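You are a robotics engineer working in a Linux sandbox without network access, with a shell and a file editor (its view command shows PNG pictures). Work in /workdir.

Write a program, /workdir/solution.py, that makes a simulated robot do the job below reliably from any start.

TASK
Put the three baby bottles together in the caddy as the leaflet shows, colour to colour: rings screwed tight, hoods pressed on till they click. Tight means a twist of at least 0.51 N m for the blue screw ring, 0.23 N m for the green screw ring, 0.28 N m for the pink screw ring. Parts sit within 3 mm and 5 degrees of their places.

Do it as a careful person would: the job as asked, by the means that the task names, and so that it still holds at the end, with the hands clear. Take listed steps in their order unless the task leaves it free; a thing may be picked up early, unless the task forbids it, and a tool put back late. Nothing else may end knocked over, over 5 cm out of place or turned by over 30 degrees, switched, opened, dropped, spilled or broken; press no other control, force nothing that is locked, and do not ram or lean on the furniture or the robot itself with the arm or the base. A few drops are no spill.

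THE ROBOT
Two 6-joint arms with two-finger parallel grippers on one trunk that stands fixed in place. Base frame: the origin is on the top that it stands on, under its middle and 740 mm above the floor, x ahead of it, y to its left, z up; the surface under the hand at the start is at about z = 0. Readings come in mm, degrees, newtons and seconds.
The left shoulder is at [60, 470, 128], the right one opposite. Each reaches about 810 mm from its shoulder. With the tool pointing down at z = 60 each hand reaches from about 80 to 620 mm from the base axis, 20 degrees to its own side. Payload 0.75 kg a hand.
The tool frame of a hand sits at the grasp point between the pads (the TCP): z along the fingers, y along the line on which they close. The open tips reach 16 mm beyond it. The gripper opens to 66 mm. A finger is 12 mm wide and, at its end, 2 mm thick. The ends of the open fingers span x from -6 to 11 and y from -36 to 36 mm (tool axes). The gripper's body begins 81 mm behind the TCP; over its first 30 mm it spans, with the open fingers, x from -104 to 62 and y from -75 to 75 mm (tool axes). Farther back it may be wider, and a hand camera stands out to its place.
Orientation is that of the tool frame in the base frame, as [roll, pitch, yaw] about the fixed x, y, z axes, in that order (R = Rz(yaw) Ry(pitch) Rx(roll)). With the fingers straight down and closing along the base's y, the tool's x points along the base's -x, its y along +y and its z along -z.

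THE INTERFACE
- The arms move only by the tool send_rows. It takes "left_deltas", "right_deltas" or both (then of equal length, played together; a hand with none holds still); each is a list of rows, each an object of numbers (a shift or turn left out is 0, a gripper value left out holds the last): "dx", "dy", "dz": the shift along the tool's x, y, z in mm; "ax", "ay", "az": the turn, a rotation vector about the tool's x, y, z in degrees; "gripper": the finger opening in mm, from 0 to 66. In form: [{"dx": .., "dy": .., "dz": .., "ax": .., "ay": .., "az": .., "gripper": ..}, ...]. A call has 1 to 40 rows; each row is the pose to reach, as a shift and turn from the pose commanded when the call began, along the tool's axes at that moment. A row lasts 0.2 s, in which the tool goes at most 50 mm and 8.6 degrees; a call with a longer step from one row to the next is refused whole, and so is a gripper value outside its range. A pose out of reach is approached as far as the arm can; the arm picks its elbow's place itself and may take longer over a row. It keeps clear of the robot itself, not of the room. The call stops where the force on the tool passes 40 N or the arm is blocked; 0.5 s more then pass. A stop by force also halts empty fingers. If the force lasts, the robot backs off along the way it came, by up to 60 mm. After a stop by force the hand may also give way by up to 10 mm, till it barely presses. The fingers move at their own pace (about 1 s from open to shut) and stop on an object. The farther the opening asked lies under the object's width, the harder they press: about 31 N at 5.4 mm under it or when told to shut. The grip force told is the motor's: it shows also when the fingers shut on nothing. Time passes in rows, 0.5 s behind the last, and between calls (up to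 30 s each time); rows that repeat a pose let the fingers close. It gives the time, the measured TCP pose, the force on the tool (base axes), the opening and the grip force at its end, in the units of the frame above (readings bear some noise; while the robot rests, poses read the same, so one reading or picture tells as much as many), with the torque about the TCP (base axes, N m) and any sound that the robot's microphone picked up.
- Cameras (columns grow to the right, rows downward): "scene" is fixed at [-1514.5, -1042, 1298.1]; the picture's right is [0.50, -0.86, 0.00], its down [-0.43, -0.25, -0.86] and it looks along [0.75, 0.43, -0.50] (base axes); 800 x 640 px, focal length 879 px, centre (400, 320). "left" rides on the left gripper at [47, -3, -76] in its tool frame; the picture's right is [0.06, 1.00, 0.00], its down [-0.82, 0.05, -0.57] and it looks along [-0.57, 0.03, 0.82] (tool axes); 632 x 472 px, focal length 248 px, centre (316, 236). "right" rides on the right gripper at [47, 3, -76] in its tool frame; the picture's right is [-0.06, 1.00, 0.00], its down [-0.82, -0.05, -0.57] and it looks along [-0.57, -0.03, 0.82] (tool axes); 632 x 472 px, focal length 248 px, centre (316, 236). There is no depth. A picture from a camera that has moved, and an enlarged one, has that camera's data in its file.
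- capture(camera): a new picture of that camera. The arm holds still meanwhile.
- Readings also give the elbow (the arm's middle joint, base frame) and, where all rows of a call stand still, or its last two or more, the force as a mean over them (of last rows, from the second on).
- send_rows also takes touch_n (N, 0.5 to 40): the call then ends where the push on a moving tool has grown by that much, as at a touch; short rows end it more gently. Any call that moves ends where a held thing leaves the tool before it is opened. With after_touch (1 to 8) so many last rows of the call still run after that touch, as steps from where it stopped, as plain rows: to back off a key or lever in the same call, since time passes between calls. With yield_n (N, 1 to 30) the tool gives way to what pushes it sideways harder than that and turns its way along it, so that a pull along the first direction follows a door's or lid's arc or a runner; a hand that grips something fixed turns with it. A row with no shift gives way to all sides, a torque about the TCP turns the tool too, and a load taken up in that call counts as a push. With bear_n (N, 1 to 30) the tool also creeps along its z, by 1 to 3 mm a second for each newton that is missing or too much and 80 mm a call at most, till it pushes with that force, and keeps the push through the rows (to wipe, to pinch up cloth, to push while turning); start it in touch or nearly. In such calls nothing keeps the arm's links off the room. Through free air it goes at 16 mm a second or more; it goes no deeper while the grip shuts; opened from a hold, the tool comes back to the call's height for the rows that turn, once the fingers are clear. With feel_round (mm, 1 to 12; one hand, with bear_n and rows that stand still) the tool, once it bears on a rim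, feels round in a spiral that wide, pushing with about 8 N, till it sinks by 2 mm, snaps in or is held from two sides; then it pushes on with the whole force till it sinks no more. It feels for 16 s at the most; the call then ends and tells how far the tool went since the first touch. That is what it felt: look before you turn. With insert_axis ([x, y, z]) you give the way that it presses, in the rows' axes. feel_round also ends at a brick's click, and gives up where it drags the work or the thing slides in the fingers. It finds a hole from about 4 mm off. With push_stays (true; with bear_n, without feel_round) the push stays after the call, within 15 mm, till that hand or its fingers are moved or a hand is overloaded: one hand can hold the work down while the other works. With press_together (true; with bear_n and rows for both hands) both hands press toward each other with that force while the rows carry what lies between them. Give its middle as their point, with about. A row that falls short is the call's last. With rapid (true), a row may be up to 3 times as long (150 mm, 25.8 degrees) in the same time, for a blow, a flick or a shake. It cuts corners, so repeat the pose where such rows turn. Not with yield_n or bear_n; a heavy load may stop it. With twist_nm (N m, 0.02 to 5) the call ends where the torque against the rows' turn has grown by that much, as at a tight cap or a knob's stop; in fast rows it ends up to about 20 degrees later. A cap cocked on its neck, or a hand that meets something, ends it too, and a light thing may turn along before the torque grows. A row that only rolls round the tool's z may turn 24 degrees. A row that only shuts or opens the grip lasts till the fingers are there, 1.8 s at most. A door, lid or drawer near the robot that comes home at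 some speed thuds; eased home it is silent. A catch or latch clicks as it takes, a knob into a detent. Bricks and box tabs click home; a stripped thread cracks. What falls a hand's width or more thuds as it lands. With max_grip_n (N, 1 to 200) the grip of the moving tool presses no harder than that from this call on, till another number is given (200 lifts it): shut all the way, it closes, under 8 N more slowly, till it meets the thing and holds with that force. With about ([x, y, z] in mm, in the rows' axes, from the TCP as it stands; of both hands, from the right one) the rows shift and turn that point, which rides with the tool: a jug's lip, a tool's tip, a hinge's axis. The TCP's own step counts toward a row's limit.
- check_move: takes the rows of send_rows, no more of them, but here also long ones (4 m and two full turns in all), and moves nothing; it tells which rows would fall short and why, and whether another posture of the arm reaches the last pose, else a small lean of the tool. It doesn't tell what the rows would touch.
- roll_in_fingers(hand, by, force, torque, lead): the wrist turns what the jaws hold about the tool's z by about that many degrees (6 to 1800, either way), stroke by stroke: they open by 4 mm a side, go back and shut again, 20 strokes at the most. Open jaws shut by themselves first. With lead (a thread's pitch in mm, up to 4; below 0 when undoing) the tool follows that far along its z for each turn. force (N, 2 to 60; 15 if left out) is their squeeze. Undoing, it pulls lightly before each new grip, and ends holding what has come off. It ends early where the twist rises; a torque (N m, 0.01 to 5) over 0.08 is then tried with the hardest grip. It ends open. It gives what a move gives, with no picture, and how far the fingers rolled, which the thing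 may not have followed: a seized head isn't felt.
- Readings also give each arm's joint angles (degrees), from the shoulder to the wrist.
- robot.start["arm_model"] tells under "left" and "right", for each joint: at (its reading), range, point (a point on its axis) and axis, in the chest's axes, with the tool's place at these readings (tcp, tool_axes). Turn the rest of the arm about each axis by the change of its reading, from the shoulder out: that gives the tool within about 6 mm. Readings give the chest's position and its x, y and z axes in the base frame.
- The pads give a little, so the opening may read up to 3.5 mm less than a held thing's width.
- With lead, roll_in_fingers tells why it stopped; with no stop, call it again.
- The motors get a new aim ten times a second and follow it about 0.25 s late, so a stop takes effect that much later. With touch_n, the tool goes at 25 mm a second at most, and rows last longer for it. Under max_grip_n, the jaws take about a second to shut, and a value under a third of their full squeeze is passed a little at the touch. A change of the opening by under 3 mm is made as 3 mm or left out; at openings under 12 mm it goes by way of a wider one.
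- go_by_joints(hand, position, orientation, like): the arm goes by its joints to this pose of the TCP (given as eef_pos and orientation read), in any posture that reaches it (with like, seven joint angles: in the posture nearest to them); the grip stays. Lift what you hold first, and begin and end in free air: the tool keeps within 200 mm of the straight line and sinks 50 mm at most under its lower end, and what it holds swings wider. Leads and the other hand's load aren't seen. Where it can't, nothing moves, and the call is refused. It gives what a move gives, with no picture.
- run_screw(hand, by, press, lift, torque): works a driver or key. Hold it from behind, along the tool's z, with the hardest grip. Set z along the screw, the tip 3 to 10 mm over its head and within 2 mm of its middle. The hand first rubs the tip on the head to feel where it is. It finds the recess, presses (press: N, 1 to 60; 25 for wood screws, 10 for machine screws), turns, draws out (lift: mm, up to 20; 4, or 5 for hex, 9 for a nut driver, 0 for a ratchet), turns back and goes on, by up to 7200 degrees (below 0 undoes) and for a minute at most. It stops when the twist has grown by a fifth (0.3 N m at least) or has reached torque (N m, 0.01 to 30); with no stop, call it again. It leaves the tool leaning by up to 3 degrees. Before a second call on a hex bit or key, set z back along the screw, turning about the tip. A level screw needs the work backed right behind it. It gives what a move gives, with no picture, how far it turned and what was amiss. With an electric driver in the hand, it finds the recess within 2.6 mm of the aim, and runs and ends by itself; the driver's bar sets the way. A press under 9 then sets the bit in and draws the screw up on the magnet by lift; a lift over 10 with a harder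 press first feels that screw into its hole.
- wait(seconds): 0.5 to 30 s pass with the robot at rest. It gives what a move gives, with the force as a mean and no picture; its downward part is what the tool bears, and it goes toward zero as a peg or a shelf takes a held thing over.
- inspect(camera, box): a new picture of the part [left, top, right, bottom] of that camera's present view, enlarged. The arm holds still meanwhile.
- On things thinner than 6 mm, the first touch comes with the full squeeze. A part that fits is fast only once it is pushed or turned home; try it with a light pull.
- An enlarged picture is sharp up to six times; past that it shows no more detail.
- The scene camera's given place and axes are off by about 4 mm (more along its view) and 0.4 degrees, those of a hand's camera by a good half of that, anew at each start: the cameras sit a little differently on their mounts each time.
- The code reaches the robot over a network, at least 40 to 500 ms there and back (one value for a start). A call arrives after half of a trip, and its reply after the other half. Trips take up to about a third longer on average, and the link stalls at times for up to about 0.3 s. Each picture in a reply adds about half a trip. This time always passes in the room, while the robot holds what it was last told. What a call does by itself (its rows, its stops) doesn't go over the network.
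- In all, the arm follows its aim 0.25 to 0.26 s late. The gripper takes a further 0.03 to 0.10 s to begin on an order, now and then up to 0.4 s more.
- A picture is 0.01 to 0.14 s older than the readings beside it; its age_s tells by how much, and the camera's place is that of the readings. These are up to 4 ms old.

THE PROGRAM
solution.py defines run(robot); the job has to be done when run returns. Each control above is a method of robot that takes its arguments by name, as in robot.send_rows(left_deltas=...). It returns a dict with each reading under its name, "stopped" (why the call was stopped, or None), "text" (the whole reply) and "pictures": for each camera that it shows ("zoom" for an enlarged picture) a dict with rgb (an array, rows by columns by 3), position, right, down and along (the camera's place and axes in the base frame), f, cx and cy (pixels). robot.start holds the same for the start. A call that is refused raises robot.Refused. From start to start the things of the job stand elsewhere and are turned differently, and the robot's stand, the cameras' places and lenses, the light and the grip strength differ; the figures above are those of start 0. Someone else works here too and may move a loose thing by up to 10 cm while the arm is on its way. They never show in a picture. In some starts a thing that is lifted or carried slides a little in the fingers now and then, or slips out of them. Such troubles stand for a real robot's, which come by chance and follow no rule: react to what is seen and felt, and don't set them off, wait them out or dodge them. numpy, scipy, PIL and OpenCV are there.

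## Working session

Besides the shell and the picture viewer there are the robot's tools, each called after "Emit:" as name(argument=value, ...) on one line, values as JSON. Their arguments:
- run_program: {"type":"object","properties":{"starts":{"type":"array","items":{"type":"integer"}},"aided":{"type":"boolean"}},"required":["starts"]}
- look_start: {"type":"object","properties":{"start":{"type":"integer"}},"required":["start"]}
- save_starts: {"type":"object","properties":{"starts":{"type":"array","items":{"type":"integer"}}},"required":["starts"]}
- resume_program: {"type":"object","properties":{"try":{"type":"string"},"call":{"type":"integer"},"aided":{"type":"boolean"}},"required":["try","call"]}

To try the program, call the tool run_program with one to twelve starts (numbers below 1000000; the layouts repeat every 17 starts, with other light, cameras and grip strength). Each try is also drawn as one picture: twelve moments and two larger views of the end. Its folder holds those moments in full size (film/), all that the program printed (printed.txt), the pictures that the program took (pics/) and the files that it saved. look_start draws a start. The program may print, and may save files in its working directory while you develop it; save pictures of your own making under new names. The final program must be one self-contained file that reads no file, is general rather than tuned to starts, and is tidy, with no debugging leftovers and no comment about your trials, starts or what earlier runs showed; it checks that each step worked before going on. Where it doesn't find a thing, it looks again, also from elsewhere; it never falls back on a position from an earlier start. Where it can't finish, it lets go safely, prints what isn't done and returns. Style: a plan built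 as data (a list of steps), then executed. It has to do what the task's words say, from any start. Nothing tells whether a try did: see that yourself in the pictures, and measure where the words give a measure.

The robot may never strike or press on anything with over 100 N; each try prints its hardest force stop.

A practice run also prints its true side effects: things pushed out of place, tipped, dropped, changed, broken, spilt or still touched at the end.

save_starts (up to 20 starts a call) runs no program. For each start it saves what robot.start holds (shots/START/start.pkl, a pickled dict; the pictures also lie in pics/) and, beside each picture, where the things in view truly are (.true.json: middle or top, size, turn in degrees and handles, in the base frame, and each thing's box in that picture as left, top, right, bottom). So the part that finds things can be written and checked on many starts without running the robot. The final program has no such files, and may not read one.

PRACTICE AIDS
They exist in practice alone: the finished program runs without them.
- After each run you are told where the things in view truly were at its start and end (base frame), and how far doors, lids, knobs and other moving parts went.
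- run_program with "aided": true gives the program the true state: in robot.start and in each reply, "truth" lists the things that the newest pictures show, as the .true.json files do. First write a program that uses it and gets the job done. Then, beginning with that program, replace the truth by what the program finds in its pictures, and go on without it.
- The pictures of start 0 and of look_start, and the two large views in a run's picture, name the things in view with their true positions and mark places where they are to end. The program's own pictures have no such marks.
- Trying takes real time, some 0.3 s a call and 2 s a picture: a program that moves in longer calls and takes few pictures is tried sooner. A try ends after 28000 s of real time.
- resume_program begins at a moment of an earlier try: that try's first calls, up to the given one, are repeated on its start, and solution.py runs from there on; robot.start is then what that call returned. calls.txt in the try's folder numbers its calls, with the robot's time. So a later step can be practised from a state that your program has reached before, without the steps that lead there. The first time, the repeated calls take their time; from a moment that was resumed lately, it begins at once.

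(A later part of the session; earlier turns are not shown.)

```bash
cd /workdir; ls; ls dev runs | head -80; cat dev/base3.py
```

```text
dev
mont.py
pics
runs
shots
solution.py
start0
truth.py
dev:
a1.py
ba.py
base0.py
base1.py
base2.py
base3.py
e1.py
e2.py
e3.py
fr.py
geo.py
kin.py
mk.py
pnp.py
prof.py
truth_.py
vis0.py

runs:
002_start1
003_start14
004_start14
005_start2
006_start14
006_start2
007_start14
007_start3
008_start14
009_start2
010_start2
011_start14
011_start3
012_start14
013_start14
014_start14
015_start14
016_start14
017_start14
018_start14
019_start14
020_start14
021_start14
import numpy as np, pickle
from scipy.spatial.transform import Rotation as Rot
np.set_printoptions(precision=2,suppress=True,linewidth=170)
def rpy(o): return Rot.from_euler('xyz',o,degrees=True).as_matrix()
def rv(v): return Rot.from_rotvec(v,degrees=True).as_matrix()
def vr(R): return Rot.from_matrix(R).as_rotvec(degrees=True)
def ry(a): c,s=np.cos(np.radians(a)),np.sin(np.radians(a)); return np.array([[c,0,s],[0,1,0],[-s,0,c]])
def rz(a): c,s=np.cos(np.radians(a)),np.sin(np.radians(a)); return np.array([[c,-s,0],[s,c,0],[0,0,1]])
J6=[0,1,3,4,5,6]
class Kin:
    def __init__(s,h):
        s.sg=-1 if h=='left' else 1; s.S=np.array([60,-470.*s.sg,128]); s.E=np.array([59.6,0,300.]); s.L=199.8
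        s.lo=np.array([-175,-104,2,-175,-105,-175.]); s.hi=np.array([175,70,178,175,126,175.])
    def chain(s,q):
        R1=rz(s.sg*q[0]); R2=R1@ry(q[1]); R3=R2@ry(q[2]); R4=R3@rz(s.sg*q[3]); R5=R4@ry(q[4]); R=R5@rz(s.sg*q[5])
        e=s.S+R2@s.E; w=e+300*R3[:,2]
        return w+s.L*R[:,2],R,np.array([s.S,s.S,e,w,w,w]),np.array([s.sg*R1[:,2],R1[:,1],R1[:,1],s.sg*R3[:,2],R4[:,1],s.sg*R[:,2]])
    def fk(s,q): return s.chain(q)[:2]
    def ik(s,p,R,seed):
        w=p-s.L*R[:,2]-s.S; az=np.degrees(np.arctan2(w[1],w[0])); d=np.linalg.norm(w); a=np.linalg.norm(s.E)
        if d>a+300-.5: raise ValueError('reach')
        up=np.arctan2(np.hypot(*w[:2]),w[2])-np.arccos((a*a+d*d-9e4)/(2*a*d))
        q2=np.degrees(up-np.arctan2(s.E[0],s.E[2])); q3=np.degrees(up+np.pi-np.arccos((a*a+9e4-d*d)/(600*a)))-q2
        M=(rz(az)@ry(q2+q3)).T@R; out=[]
        for f in(1,-1):
            out.append(np.array([s.sg*az,q2,q3,s.sg*np.degrees(np.arctan2(f*M[1,2],f*M[0,2])),f*np.degrees(np.arccos(np.clip(M[2,2],-1,1))),s.sg*np.degrees(np.arctan2(f*M[2,1],-f*M[2,0]))]))
        return min(out,key=lambda q:abs(q-seed)[3:5].sum())
    def grav(s,q):
        p,R,P,A=s.chain(q); com=[(P[1]+P[2])/2,(P[2]+P[4])/2,P[4]*.5+p*.5]
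        return np.array([sum(np.cross(c-P[i],[0,0,-9.81*mm/1000])@A[i] for c,mm,fi in zip(com,[1.2,1.2,.9],[1,2,5]) if i<=fi) for i in range(6)])
DOWN=np.diag([-1.,1,-1])
def down(yaw=0,tilt=0): return rv([0,0,yaw])@rv([0,tilt,0])@DOWN
FR=np.array([.1,.45,.2,.08,.22,.12]); BI=np.array([0,.3,-.08,0,0,0]); Z=np.array([0,0,1.])
KEYS=['dx','dy','dz','ax','ay','az']
class Arm:
    def __init__(s,rig,h,off=None):
        s.g=rig; s.h=h; s.k=Kin(h); s.off=np.zeros(6) if off is None else np.array(off)
        s.fr=np.array([.15,.9,.5,.25,.25,.28]); s.bias=np.array([0,.3,.05,0,0,0])
        s.qc=s.q(); s.data=[]
    def q(s):
        S=s.g.last; return s.k.ik(np.array(S[s.h+'_eef_pos']),rpy(S[s.h+'_orientation']),np.array(S[s.h+'_joint angles'])[J6])
    def pose(s): return s.k.fk(s.q()+s.off)
    def rows(s,qs,grip=None):
        p0,R0=s.k.fk(s.qc); out=[]
        for q in qs:
            p,R=s.k.fk(q); row=dict(zip(KEYS,map(float,np.r_[R0.T@(p-p0),vr(R0.T@R)])))
            if grip is not None: row['gripper']=grip
            out.append(row)
        return out
    def send(s,qs,grip=None,**k):
        full=[]; a=s.qc
        for b in qs:
            (p0,R0),(p1,R1)=s.k.fk(a),s.k.fk(b); n=int(max(np.linalg.norm(p1-p0)/45,np.linalg.norm(vr(R0.T@R1))/8))+1
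            full+=[a+(b-a)*(i+1)/n for i in range(n)]; a=b
        qs=full
        rows=s.rows(qs,grip); q0=s.q(); qc0=s.qc; s.qc=qs[-1]
        r=s.g.call('send_rows',**{s.h+'_deltas':rows},**k)
        s.g.log[-1].update(h=s.h,q0=q0,qc0=qc0,qs=qs,q=s.q())
        return r
    def grip(s,w,n=1,**k):
        r=s.send([s.qc]*n,w,**k); print(s.g.n,'grip',r[s.h+'_finger_gap'],r[s.h+'_grasp_force'],r['stopped'] or '',extra(r)); return r
    def lead(s,q,sg):
        g=s.k.grav(q); return sg*(FR+.07*abs(g))-.11*g-BI
    def line(s,p,R,step=30,rstep=6,hold=0,grip=None,say=True,**k):
        q=s.q(); p0,R0=s.k.fk(q+s.off); p=np.array(p,float); a=vr(R0.T@R)
        n=int(max(1,np.ceil(np.linalg.norm(p-p0)/step),np.ceil(np.linalg.norm(a)/rstep)))
        qs=[]; mid=s.lead(q,0); sl=np.clip((s.qc-q-mid)/(s.lead(q,1)-mid),-1,1)
        for i in range(1,n+1):
            qn=s.k.ik(p0+(p-p0)*i/n,R0@rv(a*i/n),q+s.off)-s.off; d=qn-q
            w=np.clip(abs(d)/.04,0,1); sl=(1-w)*sl*.7+w*np.sign(d)
            q=qn; qs.append(q+s.lead(q,sl))
        r=s.send(qs+qs[-1:]*hold,grip,**k)
        pp,RR=s.pose()
        if say: print(s.g.n,s.h[0],p,'err',pp-p,vr(RR@R.T),'F',r[s.h+'_contact_force'],r[s.h+'_torque'],r['stopped'] or '',extra(r))
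        if r['stopped']: s.qc=s.q()
        return r
    def raw(s,rows,**k):
        r=s.g.call('send_rows',**{s.h+'_deltas':rows},**k); s.tell(r); s.qc=s.q()+s.lead(s.q(),0); return r
    def tell(s,r):
        p,R=s.pose(); print(s.g.n,s.h[0],'t',r['time_s'],p,'yaw',np.degrees(np.arctan2(-R[0,1],R[1,1])).round(1),'F',r[s.h+'_contact_force'],r[s.h+'_torque'],'gap',r[s.h+'_finger_gap'],r[s.h+'_grasp_force'],r['stopped'] or '',extra(r))
        odd=[l for l in r['text'].split('\n') if not l.startswith(('left','right','chest','head','time_s'))]
        if odd: print('    ',odd)
    def settle(s,p,R,tol=.9,ztol=2,n=5):
        for i in range(n):
            e=s.pose()[0]-p
            if np.hypot(*e[:2])<tol and abs(e[2])<ztol: break
            s.line(p,R,say=False)
        print(s.g.n,'settled',i,s.pose()[0]-p)
    def sync(s,p,R):
        q=s.k.ik(np.array(p,float),R,s.q()+s.off)-s.off; q=q+s.lead(q,0); p,R=s.k.fk(q)
        r=s.g.call('go_by_joints',hand=s.h,position=p.tolist(),orientation=Rot.from_matrix(R).as_euler('xyz',degrees=True).tolist(),like=np.insert(q,2,0).tolist())
        s.qc=q; print(s.g.n,'sync',s.q()-q,r['time_s'],r['stopped'])
def extra(r): return {k:v for k,v in r.items() if not k.startswith(('left_','right_','chest','head','left joints','right joints')) and k not in('text','truth','pictures','stopped','time_s','stops so far') and not k.startswith('stopped')} or ''
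class Rig:
    def __init__(s,robot):
        s.r=robot; s.last=robot.start; s.log=[]; s.n=0; s.truth=robot.start.get('truth')
    def call(s,name,**k):
        r=getattr(s.r,name)(**k); s.n+=1
        if 'left_eef_pos' in r: s.last=r
        s.truth=r.get('truth',s.truth)
        s.log.append(dict(n=s.n,name=name,args=k,state={a:b for a,b in s.last.items() if a not in('pictures',)},reply={a:b for a,b in r.items() if a!='pictures'}))
        return r
    def save(s): pickle.dump(s.log,open('log.pkl','wb'))
    def find(s,name,near=None):
        T=[t for t in s.truth if all(w in t['name'] for w in name.split())]
        return min(T,key=lambda t:np.linalg.norm(np.array(t['centre'][:2])-(0 if near is None else np.array(near[:2]))))
    def show(s,name,near=None):
        t=s.find(name,near); print('     ',t['name'],t['centre'],'yaw',t['yaw'],'tilt',t['tilt'],t['foot_top_z']); return np.array(t['centre'])
def proj(c,P):
    d=np.asarray(P,float)-c['position']; z=d@c['along']
    return np.stack([c['cx']+c['f']*(d@c['right'])/z,c['cy']+c['f']*(d@c['down'])/z],-1)
def box(c,P,r):
    u=proj(c,P); z=(np.asarray(P)-c['position'])@c['along']; s=c['f']*r/z
    H,W=c['rgb'].shape[:2]
    return [int(max(0,u[0]-s*1.25)),int(max(0,u[1]-s)),int(min(W,u[0]+s*1.25)),int(min(H,u[1]+s))]
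```

```bash
cd /workdir; cat dev/vis0.py; cat dev/ba.py; cat dev/mk.py; cat dev/truth_.py
```

```text
import numpy as np, cv2, json, glob, pickle
from scipy.spatial.transform import Rotation as Rot
from scipy import ndimage
from kin import *
PROF={
 'bottle':[(0,0),(22.3,0),(25,2.8),(25,82),(17,93),(17.8,96),(17.8,102),(17.5,106),(0,106)],
 'teat':[(0,0),(13,0),(13,2.5),(17,2.5),(17,4.8),(12.4,4.8),(12.4,17.5),(10.8,20),(5.1,27.6),(5.1,35.6),(2.8,38),(0,39)],
 'ring':[(24.5,0),(24.5,3.8),(22.2,4.3),(22.2,15),(21.2,16),(13.4,16),(13.4,14),(18.5,14),(18.5,0),(24.5,0)],
 'hood':[(0,0),(25.6,0),(25.6,20),(17.6,48.6),(16.1,50.2),(0,50.2)],
 'cup':[(26,10),(30.5,10),(30.5,34),(28.3,34),(26,32),(26,10)],
}
class Cam:
    def __init__(s,d):
        s.p=np.array(d['position'],float); s.R=Rot.from_matrix(np.array([d['right'],d['down'],d['along']]).T).as_matrix()
        s.f=d['f']; s.c=np.array([d['cx'],d['cy']]); s.rgb=d['rgb']
    def proj(s,P):
        d=(np.asarray(P,float)-s.p)@s.R
        return s.c+s.f*d[...,:2]/d[...,2:]
def load(f):
    d=json.load(open(f[:-4]+'.json')); d['rgb']=cv2.imread(f)[...,::-1].copy(); return d
def inside(prof,r,z):
    P=np.array(prof,float); ins=np.zeros(r.shape,bool)
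    for (r0,z0),(r1,z1) in zip(P[:-1],P[1:]):
        if z0!=z1: ins^=((z>=min(z0,z1))&(z<max(z0,z1)))&(r<r0+(z-z0)*(r1-r0)/(z1-z0))
    return ins
def contour(prof,C,step=2.):
    """outline points and outward directions in the part's frame, seen from C"""
    P=np.array(prof,float); d=np.diff(P,axis=0); ln=np.hypot(*d.T); N=np.c_[d[:,1],-d[:,0]]/ln[:,None]
    rho=np.hypot(C[0],C[1]); phi=np.arctan2(C[1],C[0]); pts=[];out=[]
    k=N[:,0]*P[:-1,0]+N[:,1]*(P[:-1,1]-C[2])
    for i in range(len(d)):
        if abs(N[i,0]*rho)>abs(k[i]):
            t=(np.arange(max(1,round(ln[i]/step)))+.5)/max(1,round(ln[i]/step)); rz=P[i]+t[:,None]*d[i]
            for sg in(-1,1):
                a=phi+sg*np.arccos(k[i]/(N[i,0]*rho)); e=np.array([np.cos(a),np.sin(a)])
                pts.append(np.c_[rz[:,:1]*e,rz[:,1]]); out.append(np.tile(np.r_[N[i,0]*e,N[i,1]],(len(t),1)))
        j=i-1
        if P[i,0]>0 and d[j,0]*d[i,1]-d[j,1]*d[i,0]>0:
            a=np.linspace(0,2*np.pi,int(2*np.pi*P[i,0]/step),endpoint=False)
            f0=N[j,0]*rho*np.cos(a-phi)>k[j]; f1=N[i,0]*rho*np.cos(a-phi)>k[i]
            a=a[f0!=f1]; e=np.c_[np.cos(a),np.sin(a)]
            p=np.c_[P[i,0]*e,np.full(len(a),P[i,1])]
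            o=np.cross(np.c_[-e[:,1],e[:,0],0*a],p-C); o/=np.linalg.norm(o,axis=1,keepdims=True)
            m=N[i]+N[j]; o*=np.sign(np.sum(o*np.c_[m[0]*e,np.full(len(a),m[1])],1))[:,None]
            pts.append(p); out.append(o)
    pts=np.vstack(pts); out=np.vstack(out)
    q=pts+.4*out; v=q-C; v/=np.linalg.norm(v,axis=1,keepdims=True)
    L=np.hypot(2*P[:,0].max(),P[:,1].max()); X=q[:,None]+np.arange(-L,L,1.)[None,:,None]*v[:,None]
    ok=~inside(prof,np.hypot(X[...,0],X[...,1]),X[...,2]).any(1)
    return pts[ok],out[ok]
def chroma(rgb,wood=None):
    rgb=cv2.GaussianBlur(rgb.astype(np.float32),(0,0),.7)
    L=np.log(rgb+6)
    if wood is None:
        u=L[...,0]-L[...,1]; v=L[...,2]-L[...,1]
        m=(rgb[...,1]>45)&(u>0.05)&(u<.55)&(v<-0.3)
        wood=np.median(L[m],0)
    L=L-wood; u=L[...,0]-L[...,1]; v=L[...,2]-L[...,1]
    return -.51*u+.86*v,.86*u+.51*v,L.max(2),L[...,1]
def ramp(x,a,b): return np.clip((x-a)/(b-a),0,1)
def classes(rgb):
    a,n,mx,g=chroma(rgb)
    lit=ramp(mx,-1.2,-.8)
    pink=ramp(n,.12,.28)*ramp(a,-.05,.1)
    blue=ramp(a,.55,.68)*ramp(n,.2,.1)*ramp(a+.8*n,.4,.5)
    green=ramp(n,-.12,-.28)*(1-blue)*ramp(a,-.05,.1)
    teat=ramp(a+.3*g,.12,.28)*ramp(abs(n),.2,.12)*ramp(a,.45,.35)*ramp(g,-.2,.1)
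    return dict(pink=pink*lit,blue=blue*lit,green=green*lit,teat=teat,dark=1-lit)
def samp(im,xy):
    xy=(xy-.5).astype(np.float32)
    return cv2.remap(im,xy[...,0],xy[...,1],cv2.INTER_LINEAR,borderValue=np.nan if im.ndim==2 else (np.nan,)*3)
def kind(name):
    w=name.split(); return w[-1],(w[0] if w[-1]!='teat' else 'teat')
def parts(T,pitch=84):
    out=[]
    for t in T:
        k,c=kind(t['name']); p=np.array([*t['centre'][:2],0.])
        if k in PROF: out.append((k,c,p))
        if k=='caddy':
            e=np.array([np.cos(np.radians(t['yaw'])),np.sin(np.radians(t['yaw'])),0])
            out+=[('cup',c,p+e*pitch*i) for c,i in(('blue',-1),('green',0),('pink',1))]
    return out
def edges(cam,cl,img,k,c,p,w,fine,prof=None):
    prof=prof or PROF[k]
    P,O=contour(prof,cam.p-p); P=P+p
    ok=(P-cam.p)@cam.R[:,2]>20; P=P[ok];O=O[ok]
    if len(P)<5: return None
    u=cam.proj(P); n=cam.proj(P+.1*O)-u
    # image normal: perpendicular to the projected tangent
    T=np.cross(O,P-cam.p); T/=np.linalg.norm(T,axis=1,keepdims=True); t=cam.proj(P+.1*T)-u; t/=np.linalg.norm(t,axis=1,keepdims=True)
    m=np.c_[-t[:,1],t[:,0]]; n=m*np.sign((m*n).sum(1))[:,None]
    s=np.arange(-w-3,w+3.01,.5); xy=u[:,None]+s[None,:,None]*n[:,None]
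    a=samp(cl[c],xy); dk=samp(cl['dark'],xy)
    step=(a[:,0:-12]+a[:,2:-10]+a[:,4:-8]-a[:,8:-4]-a[:,10:-2]-a[:,12:])/3
    if fine:
        x=samp(img,xy); g=np.linalg.norm(x[:,7:-5]+x[:,8:-4]-x[:,5:-7]-x[:,4:-8],axis=2)
        sc=g*(step>.25)
    else: sc=step*(step>.4)*(1-.3*abs(s[6:-6])/w)
    sc=np.nan_to_num(sc); i=sc.argmax(1); r=np.arange(len(i)); ok=(sc[r,i]>0)&(i>0)&(i<sc.shape[1]-1)
    i=np.clip(i,1,sc.shape[1]-2); off=s[6:-6][i]
    if fine:
        g=np.nan_to_num(g);y0,y1,y2=g[r,i-1],g[r,i],g[r,i+1]; ok&=(y1>=y0)&(y1>=y2); off=off+.25*(y0-y2)/np.minimum(y0-2*y1+y2,-1e-6)
    return P[ok]-p,(u+off[:,None]*n)[ok],n[ok],ok.mean()
from vis0 import *
from scipy.optimize import least_squares
import sys,truth_
run=sys.argv[1]; s=int(run.split('start')[-1]); PT=parts(truth_.things(s)); st=pickle.load(open(f'../shots/{s}/start.pkl','rb'))
D=pickle.load(open(f'../runs/{run}/pnp.pkl','rb'))
fs=[f for f in sorted(glob.glob(f'../runs/{run}/pics/*.png')) if ('left' in f or 'right' in f) and '/000_' not in f]
K={h:Kin(st,h) for h in('left','right')}
for d,f in zip(D,fs):
    cam=Cam(load(f)); cam.p,cam.R=d['cam']; cl=classes(cam.rgb); img=np.sqrt(cv2.GaussianBlur(cam.rgb.astype(np.float32),(0,0),.6))
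    E=[(j,edges(cam,cl,img,k,c,p,1.5,1)) for j,(k,c,p) in enumerate(PT) if (p-cam.p)@cam.R[:,2]>40]
    E=[(j,e) for j,e in E if e is not None and e[3]>.4]
    d['J']=np.concatenate([np.full(len(e[0]),j)[::2] for j,e in E]); d['P'],d['U'],d['N']=[np.vstack([e[i][::2] for j,e in E]) for i in range(3)]; d['c']=cam
    h=d['h']; q=np.array(d['state'][h+'_joint angles'])[J6]; d['q']=q
    p,R,P,A=K[h].fk(q,True); d['PA']=(P,A)
    com=[(P[1]+P[2])/2,(P[2]+P[4])/2,P[4]*.5+p*.5]; m=[1.2,1.2,.9]; first=[1,2,5]
    d['g']=np.array([sum(np.cross(c-P[i],[0,0,-9.81*mm/1000])@A[i] for c,mm,fi in zip(com,m,first) if i<=fi) for i in range(6)])
P0=np.array([p for k,c,p in PT])
def model(mode):
    n=len(PT)*2
    def pose(d,x,i):
        y=x[n+(d['h']=='right')*18:][:18]; dq=y[:6]+y[6:12]*d['g']; P,A=d['PA']; p,R=d['cam0']
        p=p+R@y[12:15]; R=R@rv(y[15:18])
        if mode: dq=dq+x[n+37+6*i:][:6]
        for j in range(5,-1,-1):
            Rj=rv(A[j]*dq[j]); p=P[j]+Rj@(p-P[j]); R=Rj@R
        return p,R
    def res(x):
        out=[x[:n]/.4]; PP=P0+np.c_[x[:n].reshape(-1,2),np.zeros(len(PT))]
        for k in (0,1): out.append(x[n+18*k:][:18]/np.r_[[2]*6,[.5]*6,[2]*3,[.3]*3])
        if mode: out.append(x[n+37:]/.5)
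        for i,d in enumerate(D):
            c=d['c']; c.p,c.R=pose(d,x,i); r=(((c.proj(d['P']+PP[d['J']])-d['U'])*d['N']).sum(1)+x[n+36])
            d['r']=r; out.append(np.sign(r)*np.sqrt(np.log1p((r/.5)**2))*.5)
        return np.concatenate(out)
    r=least_squares(res,np.zeros(n+37+mode*6*len(D)),max_nfev=15); res(r.x); x=r.x
    print('mode',mode,'cost',r.cost,'edge bias',x[n+36]); print(x[:n]); print(x[n:n+18]); print(x[n+18:n+36])
    prev={}
    for i,d in enumerate(D):
        print(d['h'],round(np.median(abs(d['r'])),2),x[n+37+6*i:][:6] if mode else '',(d['q']-prev.get(d['h'],d['q'])).round(0),d['g']); prev[d['h']]=d['q']
model(0);model(1)
import sys,pickle,numpy as np,glob
# usage: mk.py body.py [run:call ...]  -> solution.py with the commands tracked up to that call
src=open('/workdir/dev/base3.py').read()+open(sys.argv[1]).read()
QC={}
for a in sys.argv[2:]:
    run,n=a.split(':')
    for l in pickle.load(open(glob.glob('/workdir/runs/'+run+'*')[0]+'/log.pkl','rb')):
        if l.get('h') and l['n']<=int(n): QC[l['h']]=l['qs'][-1].tolist()
open('/workdir/solution.py','w').write(src.replace('QC_',repr(QC)))
import json,glob,pickle
def things(s):
    out={}
    for c in ['scene','left','right']:
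        for t in json.load(open(f'/workdir/shots/{s}/pics/000_{c}.true.json'))['things']:
            out[(t['name'],tuple(t['centre']))]=t
    return list(out.values())
if __name__=='__main__':
  for s in range(17):
    T=things(s)
    st=pickle.load(open(f'/workdir/shots/{s}/start.pkl','rb'))
    print('==',s,len(T),'L',st['left_eef_pos'],'R',st['right_eef_pos'],'cam',st['pictures']['scene']['position'],st['pictures']['scene']['f'],st['pictures']['left']['f'],st['pictures']['right']['f'])
    print('  ', '; '.join(f"{t['name'].replace('baby ','').replace('screw ','').replace('bottle hood','hood').replace('bottle teat','teat')} {int(t['centre'][0])},{int(t['centre'][1])}"+(f" yaw {t['yaw']} {t['size']}" if 'caddy' in t['name'] or 'leaf' in t['name'] else '')+(f" TILT{t['tilt']}" if t['tilt'] else '') for t in sorted(T,key=lambda t:t['name'].split()[-1])))
    print('  ',set((t['name'].split()[-1],tuple(t['size']),t['foot_top_z'][0]) for t in T if 'caddy' not in t['name'] and 'leaf' not in t['name']))
```

```bash
cd /workdir; cat dev/e1.py; cat dev/e3.py; cat dev/pnp.py; python3 truth.py 2>/dev/null | head -70
```

```text
def run(robot):
  g=Rig(robot)
  try:
    L=Arm(g,'left',[0.06,-1.02,1.18,0.96,-1.43,-0.37]); A=Arm(g,'right',[0.59,0.28,0,-1.5,-0.25,0.7])
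    QC=QC_; L.qc=np.array(QC['left']); A.qc=np.array(QC['right'])
    C=np.array([339,59,0.])
    def st():
        a=g.find('blue ring'); b=g.find('blue baby'); t=g.find('teat',C)
        print('      ring',a['centre'],a['tilt'],a['yaw'],'rel',(a['yaw']-b['yaw'])%360,'bottle',b['centre'],b['yaw'],b['tilt'])
    L.line(C+200*Z,down(-130)); L.line(C+[0,150,240],down(-140)); L.line(C+[0,150,240],down(-20),rstep=8); L.line(C+[0,150,240],down(100),rstep=8)
    R=down(120,-80); u=rz(120)@[1,0,0]; A.line([400,-200,240],down(80,-50)); A.line(C-60*u+200*Z,R); A.line(C-60*u+85*Z,R,step=15); A.settle(C-60*u+85*Z,R); g.call('capture',camera='right')
    A.line(C-3*u+75*Z,R,step=12); A.settle(C-3*u+75*Z,R); st(); A.grip(0); st(); g.call('capture',camera='right')
    L.line(C+200*Z,down(108)); L.line(C+123*Z,down(108),step=12); L.settle(C+123*Z,down(108)); g.call('capture',camera='left'); L.grip(0); st()
    g.call('capture',camera='scene')
    L.line(C+113*Z,down(108)); st(); q=L.qc.copy()
    for i in range(1,22):
        r=L.send([q+[0,0,0,0,0,-2.5*i]]); print(g.n,-2.5*i,'lag',(L.q()-L.qc)[5].round(2),r['left_torque'],r['right_torque'],r['left_finger_gap'],A.q()-A.qc,r['stopped'],extra(r)); st()
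        if r['stopped']: break
  finally: g.save()
def run(robot):
  g=Rig(robot)
  try:
    L=Arm(g,'left',[0.06,-1.02,1.18,0.96,-1.43,-0.37]); A=Arm(g,'right',[0.59,0.28,0,-1.5,-0.25,0.7])
    QC=QC_; L.qc=np.array(QC['left']); A.qc=np.array(QC['right'])
    C=np.array([339,59,0.]); u=rz(120)@[1,0,0]
    def go(a,p,R,step=30): a.line(p,R,step=step); a.settle(p,R)
    L.grip(66); L.line(C+200*Z,down(70)); L.line([300,330,240],down(0)); A.grip(66); R=down(120,-80)
    A.line(C-60*u+85*Z,R,step=15); A.line(C-60*u+220*Z,R); g.show('blue ring'); g.show('blue baby')
    P=np.array([229,-277,0.]); R=down(10,-30)
    A.line([360,-200,240],down(60,-40)); A.line(P+[60,0,200],down(10,-10)); R=down(50,-25)
    A.line(P+120*Z,down(50,0)); A.line(P+95*Z,R); g.call('capture',camera='right'); go(A,P+22*Z,R,12); A.grip(0); g.show('blue hood'); g.call('capture',camera='right')
    A.line(P+200*Z,R); g.show('blue hood'); g.call('capture',camera='right')
    A.line(C+200*Z,R); go(A,C+185*Z,R,12); c=g.show('blue hood'); b=g.show('blue ring'); g.call('capture',camera='right')
    T=C.copy(); T[:2]+=(b-c)[:2]; A.settle(T+185*Z,R); g.show('blue hood')
    for z in(160,150,145,141,137,133,129,125,121,117,113,109,105):
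        r=A.line(T+z*Z,R,step=4); g.show('blue hood')
        if r['stopped']: break
    g.call('capture',camera='right')
    A.line(T+132*Z,R); g.show('blue hood'); A.line(T+140*Z,R); g.show('blue hood'); g.show('blue baby');  A.line(T+128*Z,R); A.grip(66); A.line(T+200*Z,R); g.show('blue hood'); g.call('capture',camera='right')
  finally: g.save()
from vis0 import *
from scipy.optimize import least_squares
import sys,truth_
def pnp(d,PT,show=None):
    cam=Cam(d); cl=classes(cam.rgb); img=np.sqrt(cv2.GaussianBlur(cam.rgb.astype(np.float32),(0,0),.6))
    p0,R0=cam.p.copy(),cam.R.copy()
    # coarse: rotation search
    best=None; S=[]
    H,W=cam.rgb.shape[:2]
    for k,c,p in PT:
        if (p-cam.p)@cam.R[:,2]<40: continue
        P,O=contour(PROF[k],cam.p-p,5.); S.append((c,P+p-2*O,P+p+3*O))
    sm={c:cv2.GaussianBlur(cl[c],(0,0),2) for c in cl}
    for a in np.arange(-9,9.1,1):
      for b in np.arange(-9,9.1,1):
        for y in (-4,0,4):
            cam.R=rv([a,b,y])@R0; sc=0
            for c,I,O in S: sc+=np.nansum(samp(sm[c],cam.proj(I)[None])-samp(sm[c],cam.proj(O)[None]))
            if best is None or sc>best[0]: best=(sc,[a,b,y])
    x=np.r_[0,0,0,best[1]].astype(float)
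    def setc(x): cam.p=p0+x[:3]; cam.R=rv(x[3:])@R0
    for w,fine in [(12,0),(8,0),(5,0),(3,0),(2,1),(1.5,1)]:
        setc(x); E=[(p,k,edges(cam,cl,img,k,c,p,w,fine)) for k,c,p in PT if (p-cam.p)@cam.R[:,2]>40]
        E=[(p,k,e) for p,k,e in E if e is not None and e[3]>.3]
        P=np.vstack([e[0]+p for p,k,e in E]);U=np.vstack([e[1] for p,k,e in E]);N=np.vstack([e[2] for p,k,e in E])
        def res(x): setc(x); return np.r_[((cam.proj(P)-U)*N).sum(1),x[:3]/30]
        r=least_squares(res,x,loss='cauchy',f_scale=w/4); x=r.x
    setc(x)
    if show is not None:
        im=cv2.resize(cam.rgb[...,::-1],None,fx=2,fy=2,interpolation=cv2.INTER_CUBIC)
        for k,c,p in PT:
            if (p-cam.p)@cam.R[:,2]<40: continue
            for u in cam.proj(contour(PROF[k],cam.p-p,3.)[0]+p): 
                if abs(u).max()<5000: cv2.circle(im,tuple((u*2).astype(int)),1,(0,0,255),-1)
        show.append(im)
    return cam,x,np.median(abs(r.fun)),len(E)
if __name__=='__main__':
    run=sys.argv[1]; s=int(run.split('start')[-1]); PT=parts(truth_.things(s)); out=[]; show=[]
    log=[l for l in pickle.load(open(f'../runs/{run}/log.pkl','rb')) if l['name']=='capture']
    fs=[f for f in sorted(glob.glob(f'../runs/{run}/pics/*.png')) if ('left' in f or 'right' in f) and '/000_' not in f]
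    for f,l in zip(fs,log):
        h=l['args']['camera']; d=load(f)
        cam,x,e,n=pnp(d,PT,show); c0=Cam(d)
        p,R=np.array(l['state'][h+'_eef_pos']),rpy(l['state'][h+'_orientation'])
        tp=cam.p+cam.R@c0.R.T@(p-c0.p)
        print(f[-13:],p,'cam err',x,'tcp err',tp-p,'res',round(e,2),n)
        out.append(dict(h=h,state=l['state'],cam0=(c0.p,c0.R),cam=(cam.p,cam.R),e=e,n=n))
    pickle.dump(out,open(f'../runs/{run}/pnp.pkl','wb'))
    sys.path.append('..'); from mont import mont
    mont(show[1:5],2,1000)
== 0 14 L [334.6, 251.5, 217.4] R [348.1, -68.3, 215.0] cam [-1514.5 -1042.   1298.1] 879.2 248.4 248.4
   blue bottle 404,-413; green bottle 567,-233; pink bottle 398,-95; bottle caddy 179,64 yaw -94.0 [250.0, 78.0, 34.0]; blue hood 328,-192; green hood 241,-318; pink hood 88,-339; bottle leaflet 641,96 yaw -94.0 [420.0, 193.0, 265.0]; blue ring 321,123; green ring 330,293; pink ring 215,333; teat 111,308; teat 437,55; teat 416,457
   {('hood', (51.0, 51.0, 51.0), 0.0), ('ring', (49.0, 49.0, 16.0), 0.0), ('bottle', (50.0, 50.0, 106.0), 0.0), ('teat', (34.0, 34.0, 39.0), 0.0)}
== 1 14 L [289.7, 21.7, 259.1] R [313.7, -276.9, 257.7] cam [-2160.   -918.5  1437.7] 879.2 248.4 248.4
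   blue bottle 211,-388; green bottle 262,0; pink bottle 318,-408; bottle caddy 410,-120 yaw 82.0 [250.0, 78.0, 34.0]; blue hood 186,-604; green hood 528,-329; pink hood 341,-550; bottle leaflet 618,-64 yaw -83.0 [420.0, 193.0, 265.0]; blue ring 274,-247; green ring 107,146; pink ring 347,287; teat 350,200; teat 432,118; teat 188,33
   {('hood', (51.0, 51.0, 51.0), 0.0), ('ring', (49.0, 49.0, 16.0), 0.0), ('bottle', (50.0, 50.0, 106.0), 0.0), ('teat', (34.0, 34.0, 39.0), 0.0)}
== 2 14 L [335.6, 113.9, 216.1] R [324.3, -143.1, 249.6] cam [-1394.2 -1473.7  1339. ] 879.2 248.4 248.4
   blue bottle 68,-242; green bottle 293,-240; pink bottle 380,-363; bottle caddy 329,-37 yaw -89.0 [250.0, 78.0, 34.0]; blue hood 211,37; green hood 315,-468; pink hood 172,-257; bottle leaflet 621,75 yaw -96.0 [420.0, 193.0, 265.0]; blue ring 436,10; green ring 390,170; pink ring 212,126; teat 422,284; teat 303,145; teat 243,321
   {('hood', (51.0, 51.0, 51.0), 0.0), ('ring', (49.0, 49.0, 16.0), 0.0), ('bottle', (50.0, 50.0, 106.0), 0.0), ('teat', (34.0, 34.0, 39.0), 0.0)}
== 3 14 L [326.6, 137.2, 216.0] R [342.3, -90.4, 215.2] cam [-98.6  -1.3 645.1] 313.6 248.4 248.4
   blue bottle 278,-378; green bottle 383,-159; pink bottle 52,-313; bottle caddy 273,-8 yaw -1.0 [250.0, 78.0, 34.0]; blue hood 289,-166; green hood 365,-418; pink hood 565,-250; bottle leaflet 611,34 yaw -93.0 [420.0, 193.0, 265.0]; blue ring 417,101; green ring 284,135; pink ring 328,219; teat 429,282; teat 219,300; teat 175,386
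   {('hood', (51.0, 51.0, 51.0), 0.0), ('ring', (49.0, 49.0, 16.0), 0.0), ('bottle', (50.0, 50.0, 106.0), 0.0), ('teat', (34.0, 34.0, 39.0), 0.0)}
== 4 14 L [311.2, 279.4, 307.2] R [289.4, -11.7, 214.5] cam [-2139.1 -1180.1  1475.9] 879.2 248.4 248.4
   blue bottle 147,-326; green bottle 152,-87; pink bottle 490,-343; bottle caddy 331,24 yaw 106.0 [250.0, 78.0, 34.0]; blue hood 413,-214; green hood 302,-164; pink hood 272,-244; bottle leaflet 554,125 yaw -88.0 [420.0, 193.0, 265.0]; blue ring 224,227; green ring 280,494; pink ring 204,124; teat 344,334; teat 477,420; teat 312,245
   {('hood', (51.0, 51.0, 51.0), 0.0), ('ring', (49.0, 49.0, 16.0), 0.0), ('bottle', (50.0, 50.0, 106.0), 0.0), ('teat', (34.0, 34.0, 39.0), 0.0)}
== 5 13 L [378.0, 179.4, 215.1] R [335.9, -112.0, 214.5] cam [-2601.4 -1514.8  1200.4] 879.2 248.4 248.4
   blue bottle 443,-196; green bottle 381,-305; pink bottle 383,-416; bottle caddy 326,41 yaw -92.0 [250.0, 78.0, 34.0]; blue hood 229,-108; green hood 180,-191; pink hood 293,-210; bottle leaflet 621,123 yaw -100.0 [420.0, 193.0, 265.0]; green ring 442,78; pink ring 425,314; teat 213,8; teat 279,407; teat 358,469
   {('ring', (49.0, 49.0, 16.0), 0.0), ('hood', (51.0, 51.0, 51.0), 0.0), ('bottle', (50.0, 50.0, 106.0), 0.0), ('teat', (34.0, 34.0, 39.0), 0.0)}
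== 6 14 L [375.0, 185.4, 216.3] R [342.3, -91.4, 242.9] cam [-95.4   3.4 646.2] 314.1 248.4 248.4
   blue bottle 288,-187; green bottle 322,-86; pink bottle 230,-85; bottle caddy 195,26 yaw -13.0 [250.0, 78.0, 34.0]; blue hood 197,143; green hood 152,-266; pink hood 108,-149; bottle leaflet 575,49 yaw -101.0 [420.0, 193.0, 265.0]; blue ring 344,363; green ring 369,124; pink ring 287,169; teat 97,305; teat 432,434; teat 115,141
   {('hood', (51.0, 51.0, 51.0), 0.0), ('ring', (49.0, 49.0, 16.0), 0.0), ('bottle', (50.0, 50.0, 106.0), 0.0), ('teat', (34.0, 34.0, 39.0), 0.0)}
== 7 14 L [351.3, 46.2, 213.0] R [349.6, -339.9, 312.4] cam [-96.4 -17.9 649.3] 349.5 248.4 248.4
   blue bottle 273,-349; green bottle 382,-330; pink bottle 309,-522; bottle caddy 318,-127 yaw -98.0 [250.0, 78.0, 34.0]; blue hood 434,-480; green hood 224,-466; pink hood 69,-232; bottle leaflet 622,-141 yaw -85.0 [420.0, 193.0, 265.0]; blue ring 252,187; green ring 159,-11; pink ring 449,172; teat 202,-137; teat 436,-170; teat 217,272
   {('hood', (51.0, 51.0, 51.0), 0.0), ('ring', (49.0, 49.0, 16.0), 0.0), ('bottle', (50.0, 50.0, 106.0), 0.0), ('teat', (34.0, 34.0, 39.0), 0.0)}
== 8 14 L [307.3, 176.5, 271.5] R [396.5, -470.1, 269.1] cam [-92.2  -0.7 651.1] 364.6 248.4 248.4
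   blue bottle 186,-220; green bottle 377,-104; pink bottle 157,-364; bottle caddy 191,-36 yaw 21.0 [250.0, 78.0, 34.0]; blue hood 210,164; green hood 306,-291; pink hood 506,-252; bottle leaflet 608,52 yaw -84.0 [420.0, 193.0, 265.0]; blue ring 303,288; green ring 212,296; pink ring 407,214; teat 399,19; teat 377,528; teat 223,390
   {('hood', (51.0, 51.0, 51.0), 0.0), ('ring', (49.0, 49.0, 16.0), 0.0), ('bottle', (50.0, 50.0, 106.0), 0.0), ('teat', (34.0, 34.0, 39.0), 0.0)}
== 9 14 L [325.0, 141.4, 268.6] R [335.7, -112.8, 215.1] cam [-1371.7 -1056.9  1507.5] 879.2 248.4 248.4
   blue bottle 427,-244; green bottle 130,-202; pink bottle 245,-244; bottle caddy 327,-43 yaw -93.0 [250.0, 78.0, 34.0]; blue hood 175,-81; green hood 213,-458; pink hood 515,-369; bottle leaflet 580,-39 yaw -89.0 [420.0, 193.0, 265.0]; blue ring 361,301; green ring 104,271; pink ring 295,142; teat 340,215; teat 216,15; teat 407,417
   {('hood', (51.0, 51.0, 51.0), 0.0), ('ring', (49.0, 49.0, 16.0), 0.0), ('bottle', (50.0, 50.0, 106.0), 0.0), ('teat', (34.0, 34.0, 39.0), 0.0)}
== 10 14 L [282.3, 68.1, 267.2] R [399.6, -259.0, 216.4] cam [-1503.5  -942.1  1580.6] 879.2 248.4 248.4
   blue bottle 280,-212; green bottle 271,-361; pink bottle 352,-364; bottle caddy 272,-91 yaw -176.0 [250.0, 78.0, 34.0]; blue hood 377,39; green hood 499,-263; pink hood 59,-131; bottle leaflet 577,89 yaw -99.0 [420.0, 193.0, 265.0]; blue ring 318,353; green ring 114,234; pink ring 141,348; teat 304,37; teat 217,257; teat 345,280
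   {('hood', (51.0, 51.0, 51.0), 0.0), ('ring', (49.0, 49.0, 16.0), 0.0), ('bottle', (50.0, 50.0, 106.0), 0.0), ('teat', (34.0, 34.0, 39.0), 0.0)}
== 11 13 L [304.6, 181.1, 288.7] R [326.8, -137.1, 216.7] cam [-2404.5  -671.7  1471.1] 879.2 248.4 248.4
   blue bottle 97,-64; green bottle 332,183; pink bottle 450,-261; bottle caddy 323,-52 yaw 95.0 [250.0, 78.0, 34.0]; blue hood 50,-269; green hood 453,-367; pink hood 235,-338; bottle leaflet 614,137 yaw -91.0 [420.0, 193.0, 265.0]; blue ring 101,300; green ring 419,419; pink ring 409,320; teat 291,297; teat 411,36
   {('hood', (51.0, 51.0, 51.0), 0.0), ('ring', (49.0, 49.0, 16.0), 0.0), ('bottle', (50.0, 50.0, 106.0), 0.0), ('teat', (34.0, 34.0, 39.0), 0.0)}
== 12 13 L [352.1, 38.6, 213.9] R [395.4, -469.8, 210.2] cam [-1317.7 -2409.9  1414.5] 879.2 248.4 248.4
   blue bottle 429,-331; green bottle 330,-265; pink bottle 240,-346; bottle caddy 265,-31 yaw 172.0 [250.0, 78.0, 34.0]; blue hood 344,-173; green hood 193,-468; pink hood 367,-470; bottle leaflet 632,2 yaw -84.0 [420.0, 193.0, 265.0]; blue ring 326,84; green ring 439,235; pink ring 240,286; teat 454,394; teat 202,108
   {('hood', (51.0, 51.0, 51.0), 0.0), ('ring', (49.0, 49.0, 16.0), 0.0), ('bottle', (50.0, 50.0, 106.0), 0.0), ('teat', (34.0, 34.0, 39.0), 0.0)}
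== 13 14 L [328.7, 299.2, 295.9] R [289.9, -4.1, 214.4] cam [-1951.3  -847.5  1490.7] 879.2 248.4 248.4
   blue bottle 283,-308; green bottle 263,-187; pink bottle 511,-331; bottle caddy 204,47 yaw -21.0 [250.0, 78.0, 34.0]; blue hood 357,-121; green hood 122,-274; pink hood 430,41; bottle leaflet 605,73 yaw -90.0 [420.0, 193.0, 265.0]; blue ring 414,131; green ring 236,198; pink ring 427,211; teat 162,235; teat 239,344; teat 353,456
   {('hood', (51.0, 51.0, 51.0), 0.0), ('ring', (49.0, 49.0, 16.0), 0.0), ('bottle', (50.0, 50.0, 106.0), 0.0), ('teat', (34.0, 34.0, 39.0), 0.0)}
== 14 14 L [348.3, 64.0, 214.1] R [339.6, -244.0, 216.6] cam [-92.6 -12.5 651.8] 411.3 248.4 248.4
   blue bottle 330,-273; green bottle 176,-80; pink bottle 435,-298; bottle caddy 332,-25 yaw -94.0 [250.0, 78.0, 34.0]; blue hood 229,-277; green hood 364,-540; pink hood 346,-369; bottle leaflet 602,36 yaw -94.0 [420.0, 193.0, 265.0]; blue ring 397,216; green ring 432,102; pink ring 418,372; teat 256,233; teat 197,5; teat 230,109
   {('hood', (51.0, 51.0, 51.0), 0.0), ('ring', (49.0, 49.0, 16.0), 0.0), ('bottle', (50.0, 50.0, 106.0), 0.0), ('teat', (34.0, 34.0, 39.0), 0.0)}
== 15 14 L [351.4, 46.2, 215.2] R [271.6, -227.7, 334.2] cam [-1233.7 -1141.8  1409. ] 879.2 248.4 248.4
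   blue bottle 172,-347; green bottle 410,-313; pink bottle 364,-496; bottle caddy 362,-118 yaw 144.0 [250.0, 78.0, 34.0]; blue hood 565,-385; green hood 269,-444; pink hood 161,-211; bottle leaflet 634,-71 yaw -84.0 [420.0, 193.0, 265.0]; blue ring 248,97; green ring 185,-60; pink ring 73,-68; teat 400,104; teat 345,241; teat 549,214
   {('hood', (51.0, 51.0, 51.0), 0.0), ('ring', (49.0, 49.0, 16.0), 0.0), ('bottle', (50.0, 50.0, 106.0), 0.0), ('teat', (34.0, 34.0, 39.0), 0.0)}
== 16 14 L [286.4, 49.1, 269.9] R [343.6, -334.0, 293.5] cam [-97.8 -28.  651.6] 377.9 248.4 248.4
   blue bottle 38,-271; green bottle 324,-304; pink bottle 374,-493; bottle caddy 307,-118 yaw 101.0 [250.0, 78.0, 34.0]; blue hood 202,-622; green hood 310,-398; pink hood 420,-409; bottle leaflet 608,-204 yaw -92.0 [420.0, 193.0, 265.0]; blue ring 440,-24; green ring 373,134; pink ring 67,-89; teat 456,154; teat 190,-206; teat 312,223
   {('hood', (51.0, 51.0, 51.0), 0.0), ('ring', (49.0, 49.0, 16.0), 0.0), ('bottle', (50.0, 50.0, 106.0), 0.0), ('teat', (34.0, 34.0, 39.0), 0.0)}
```

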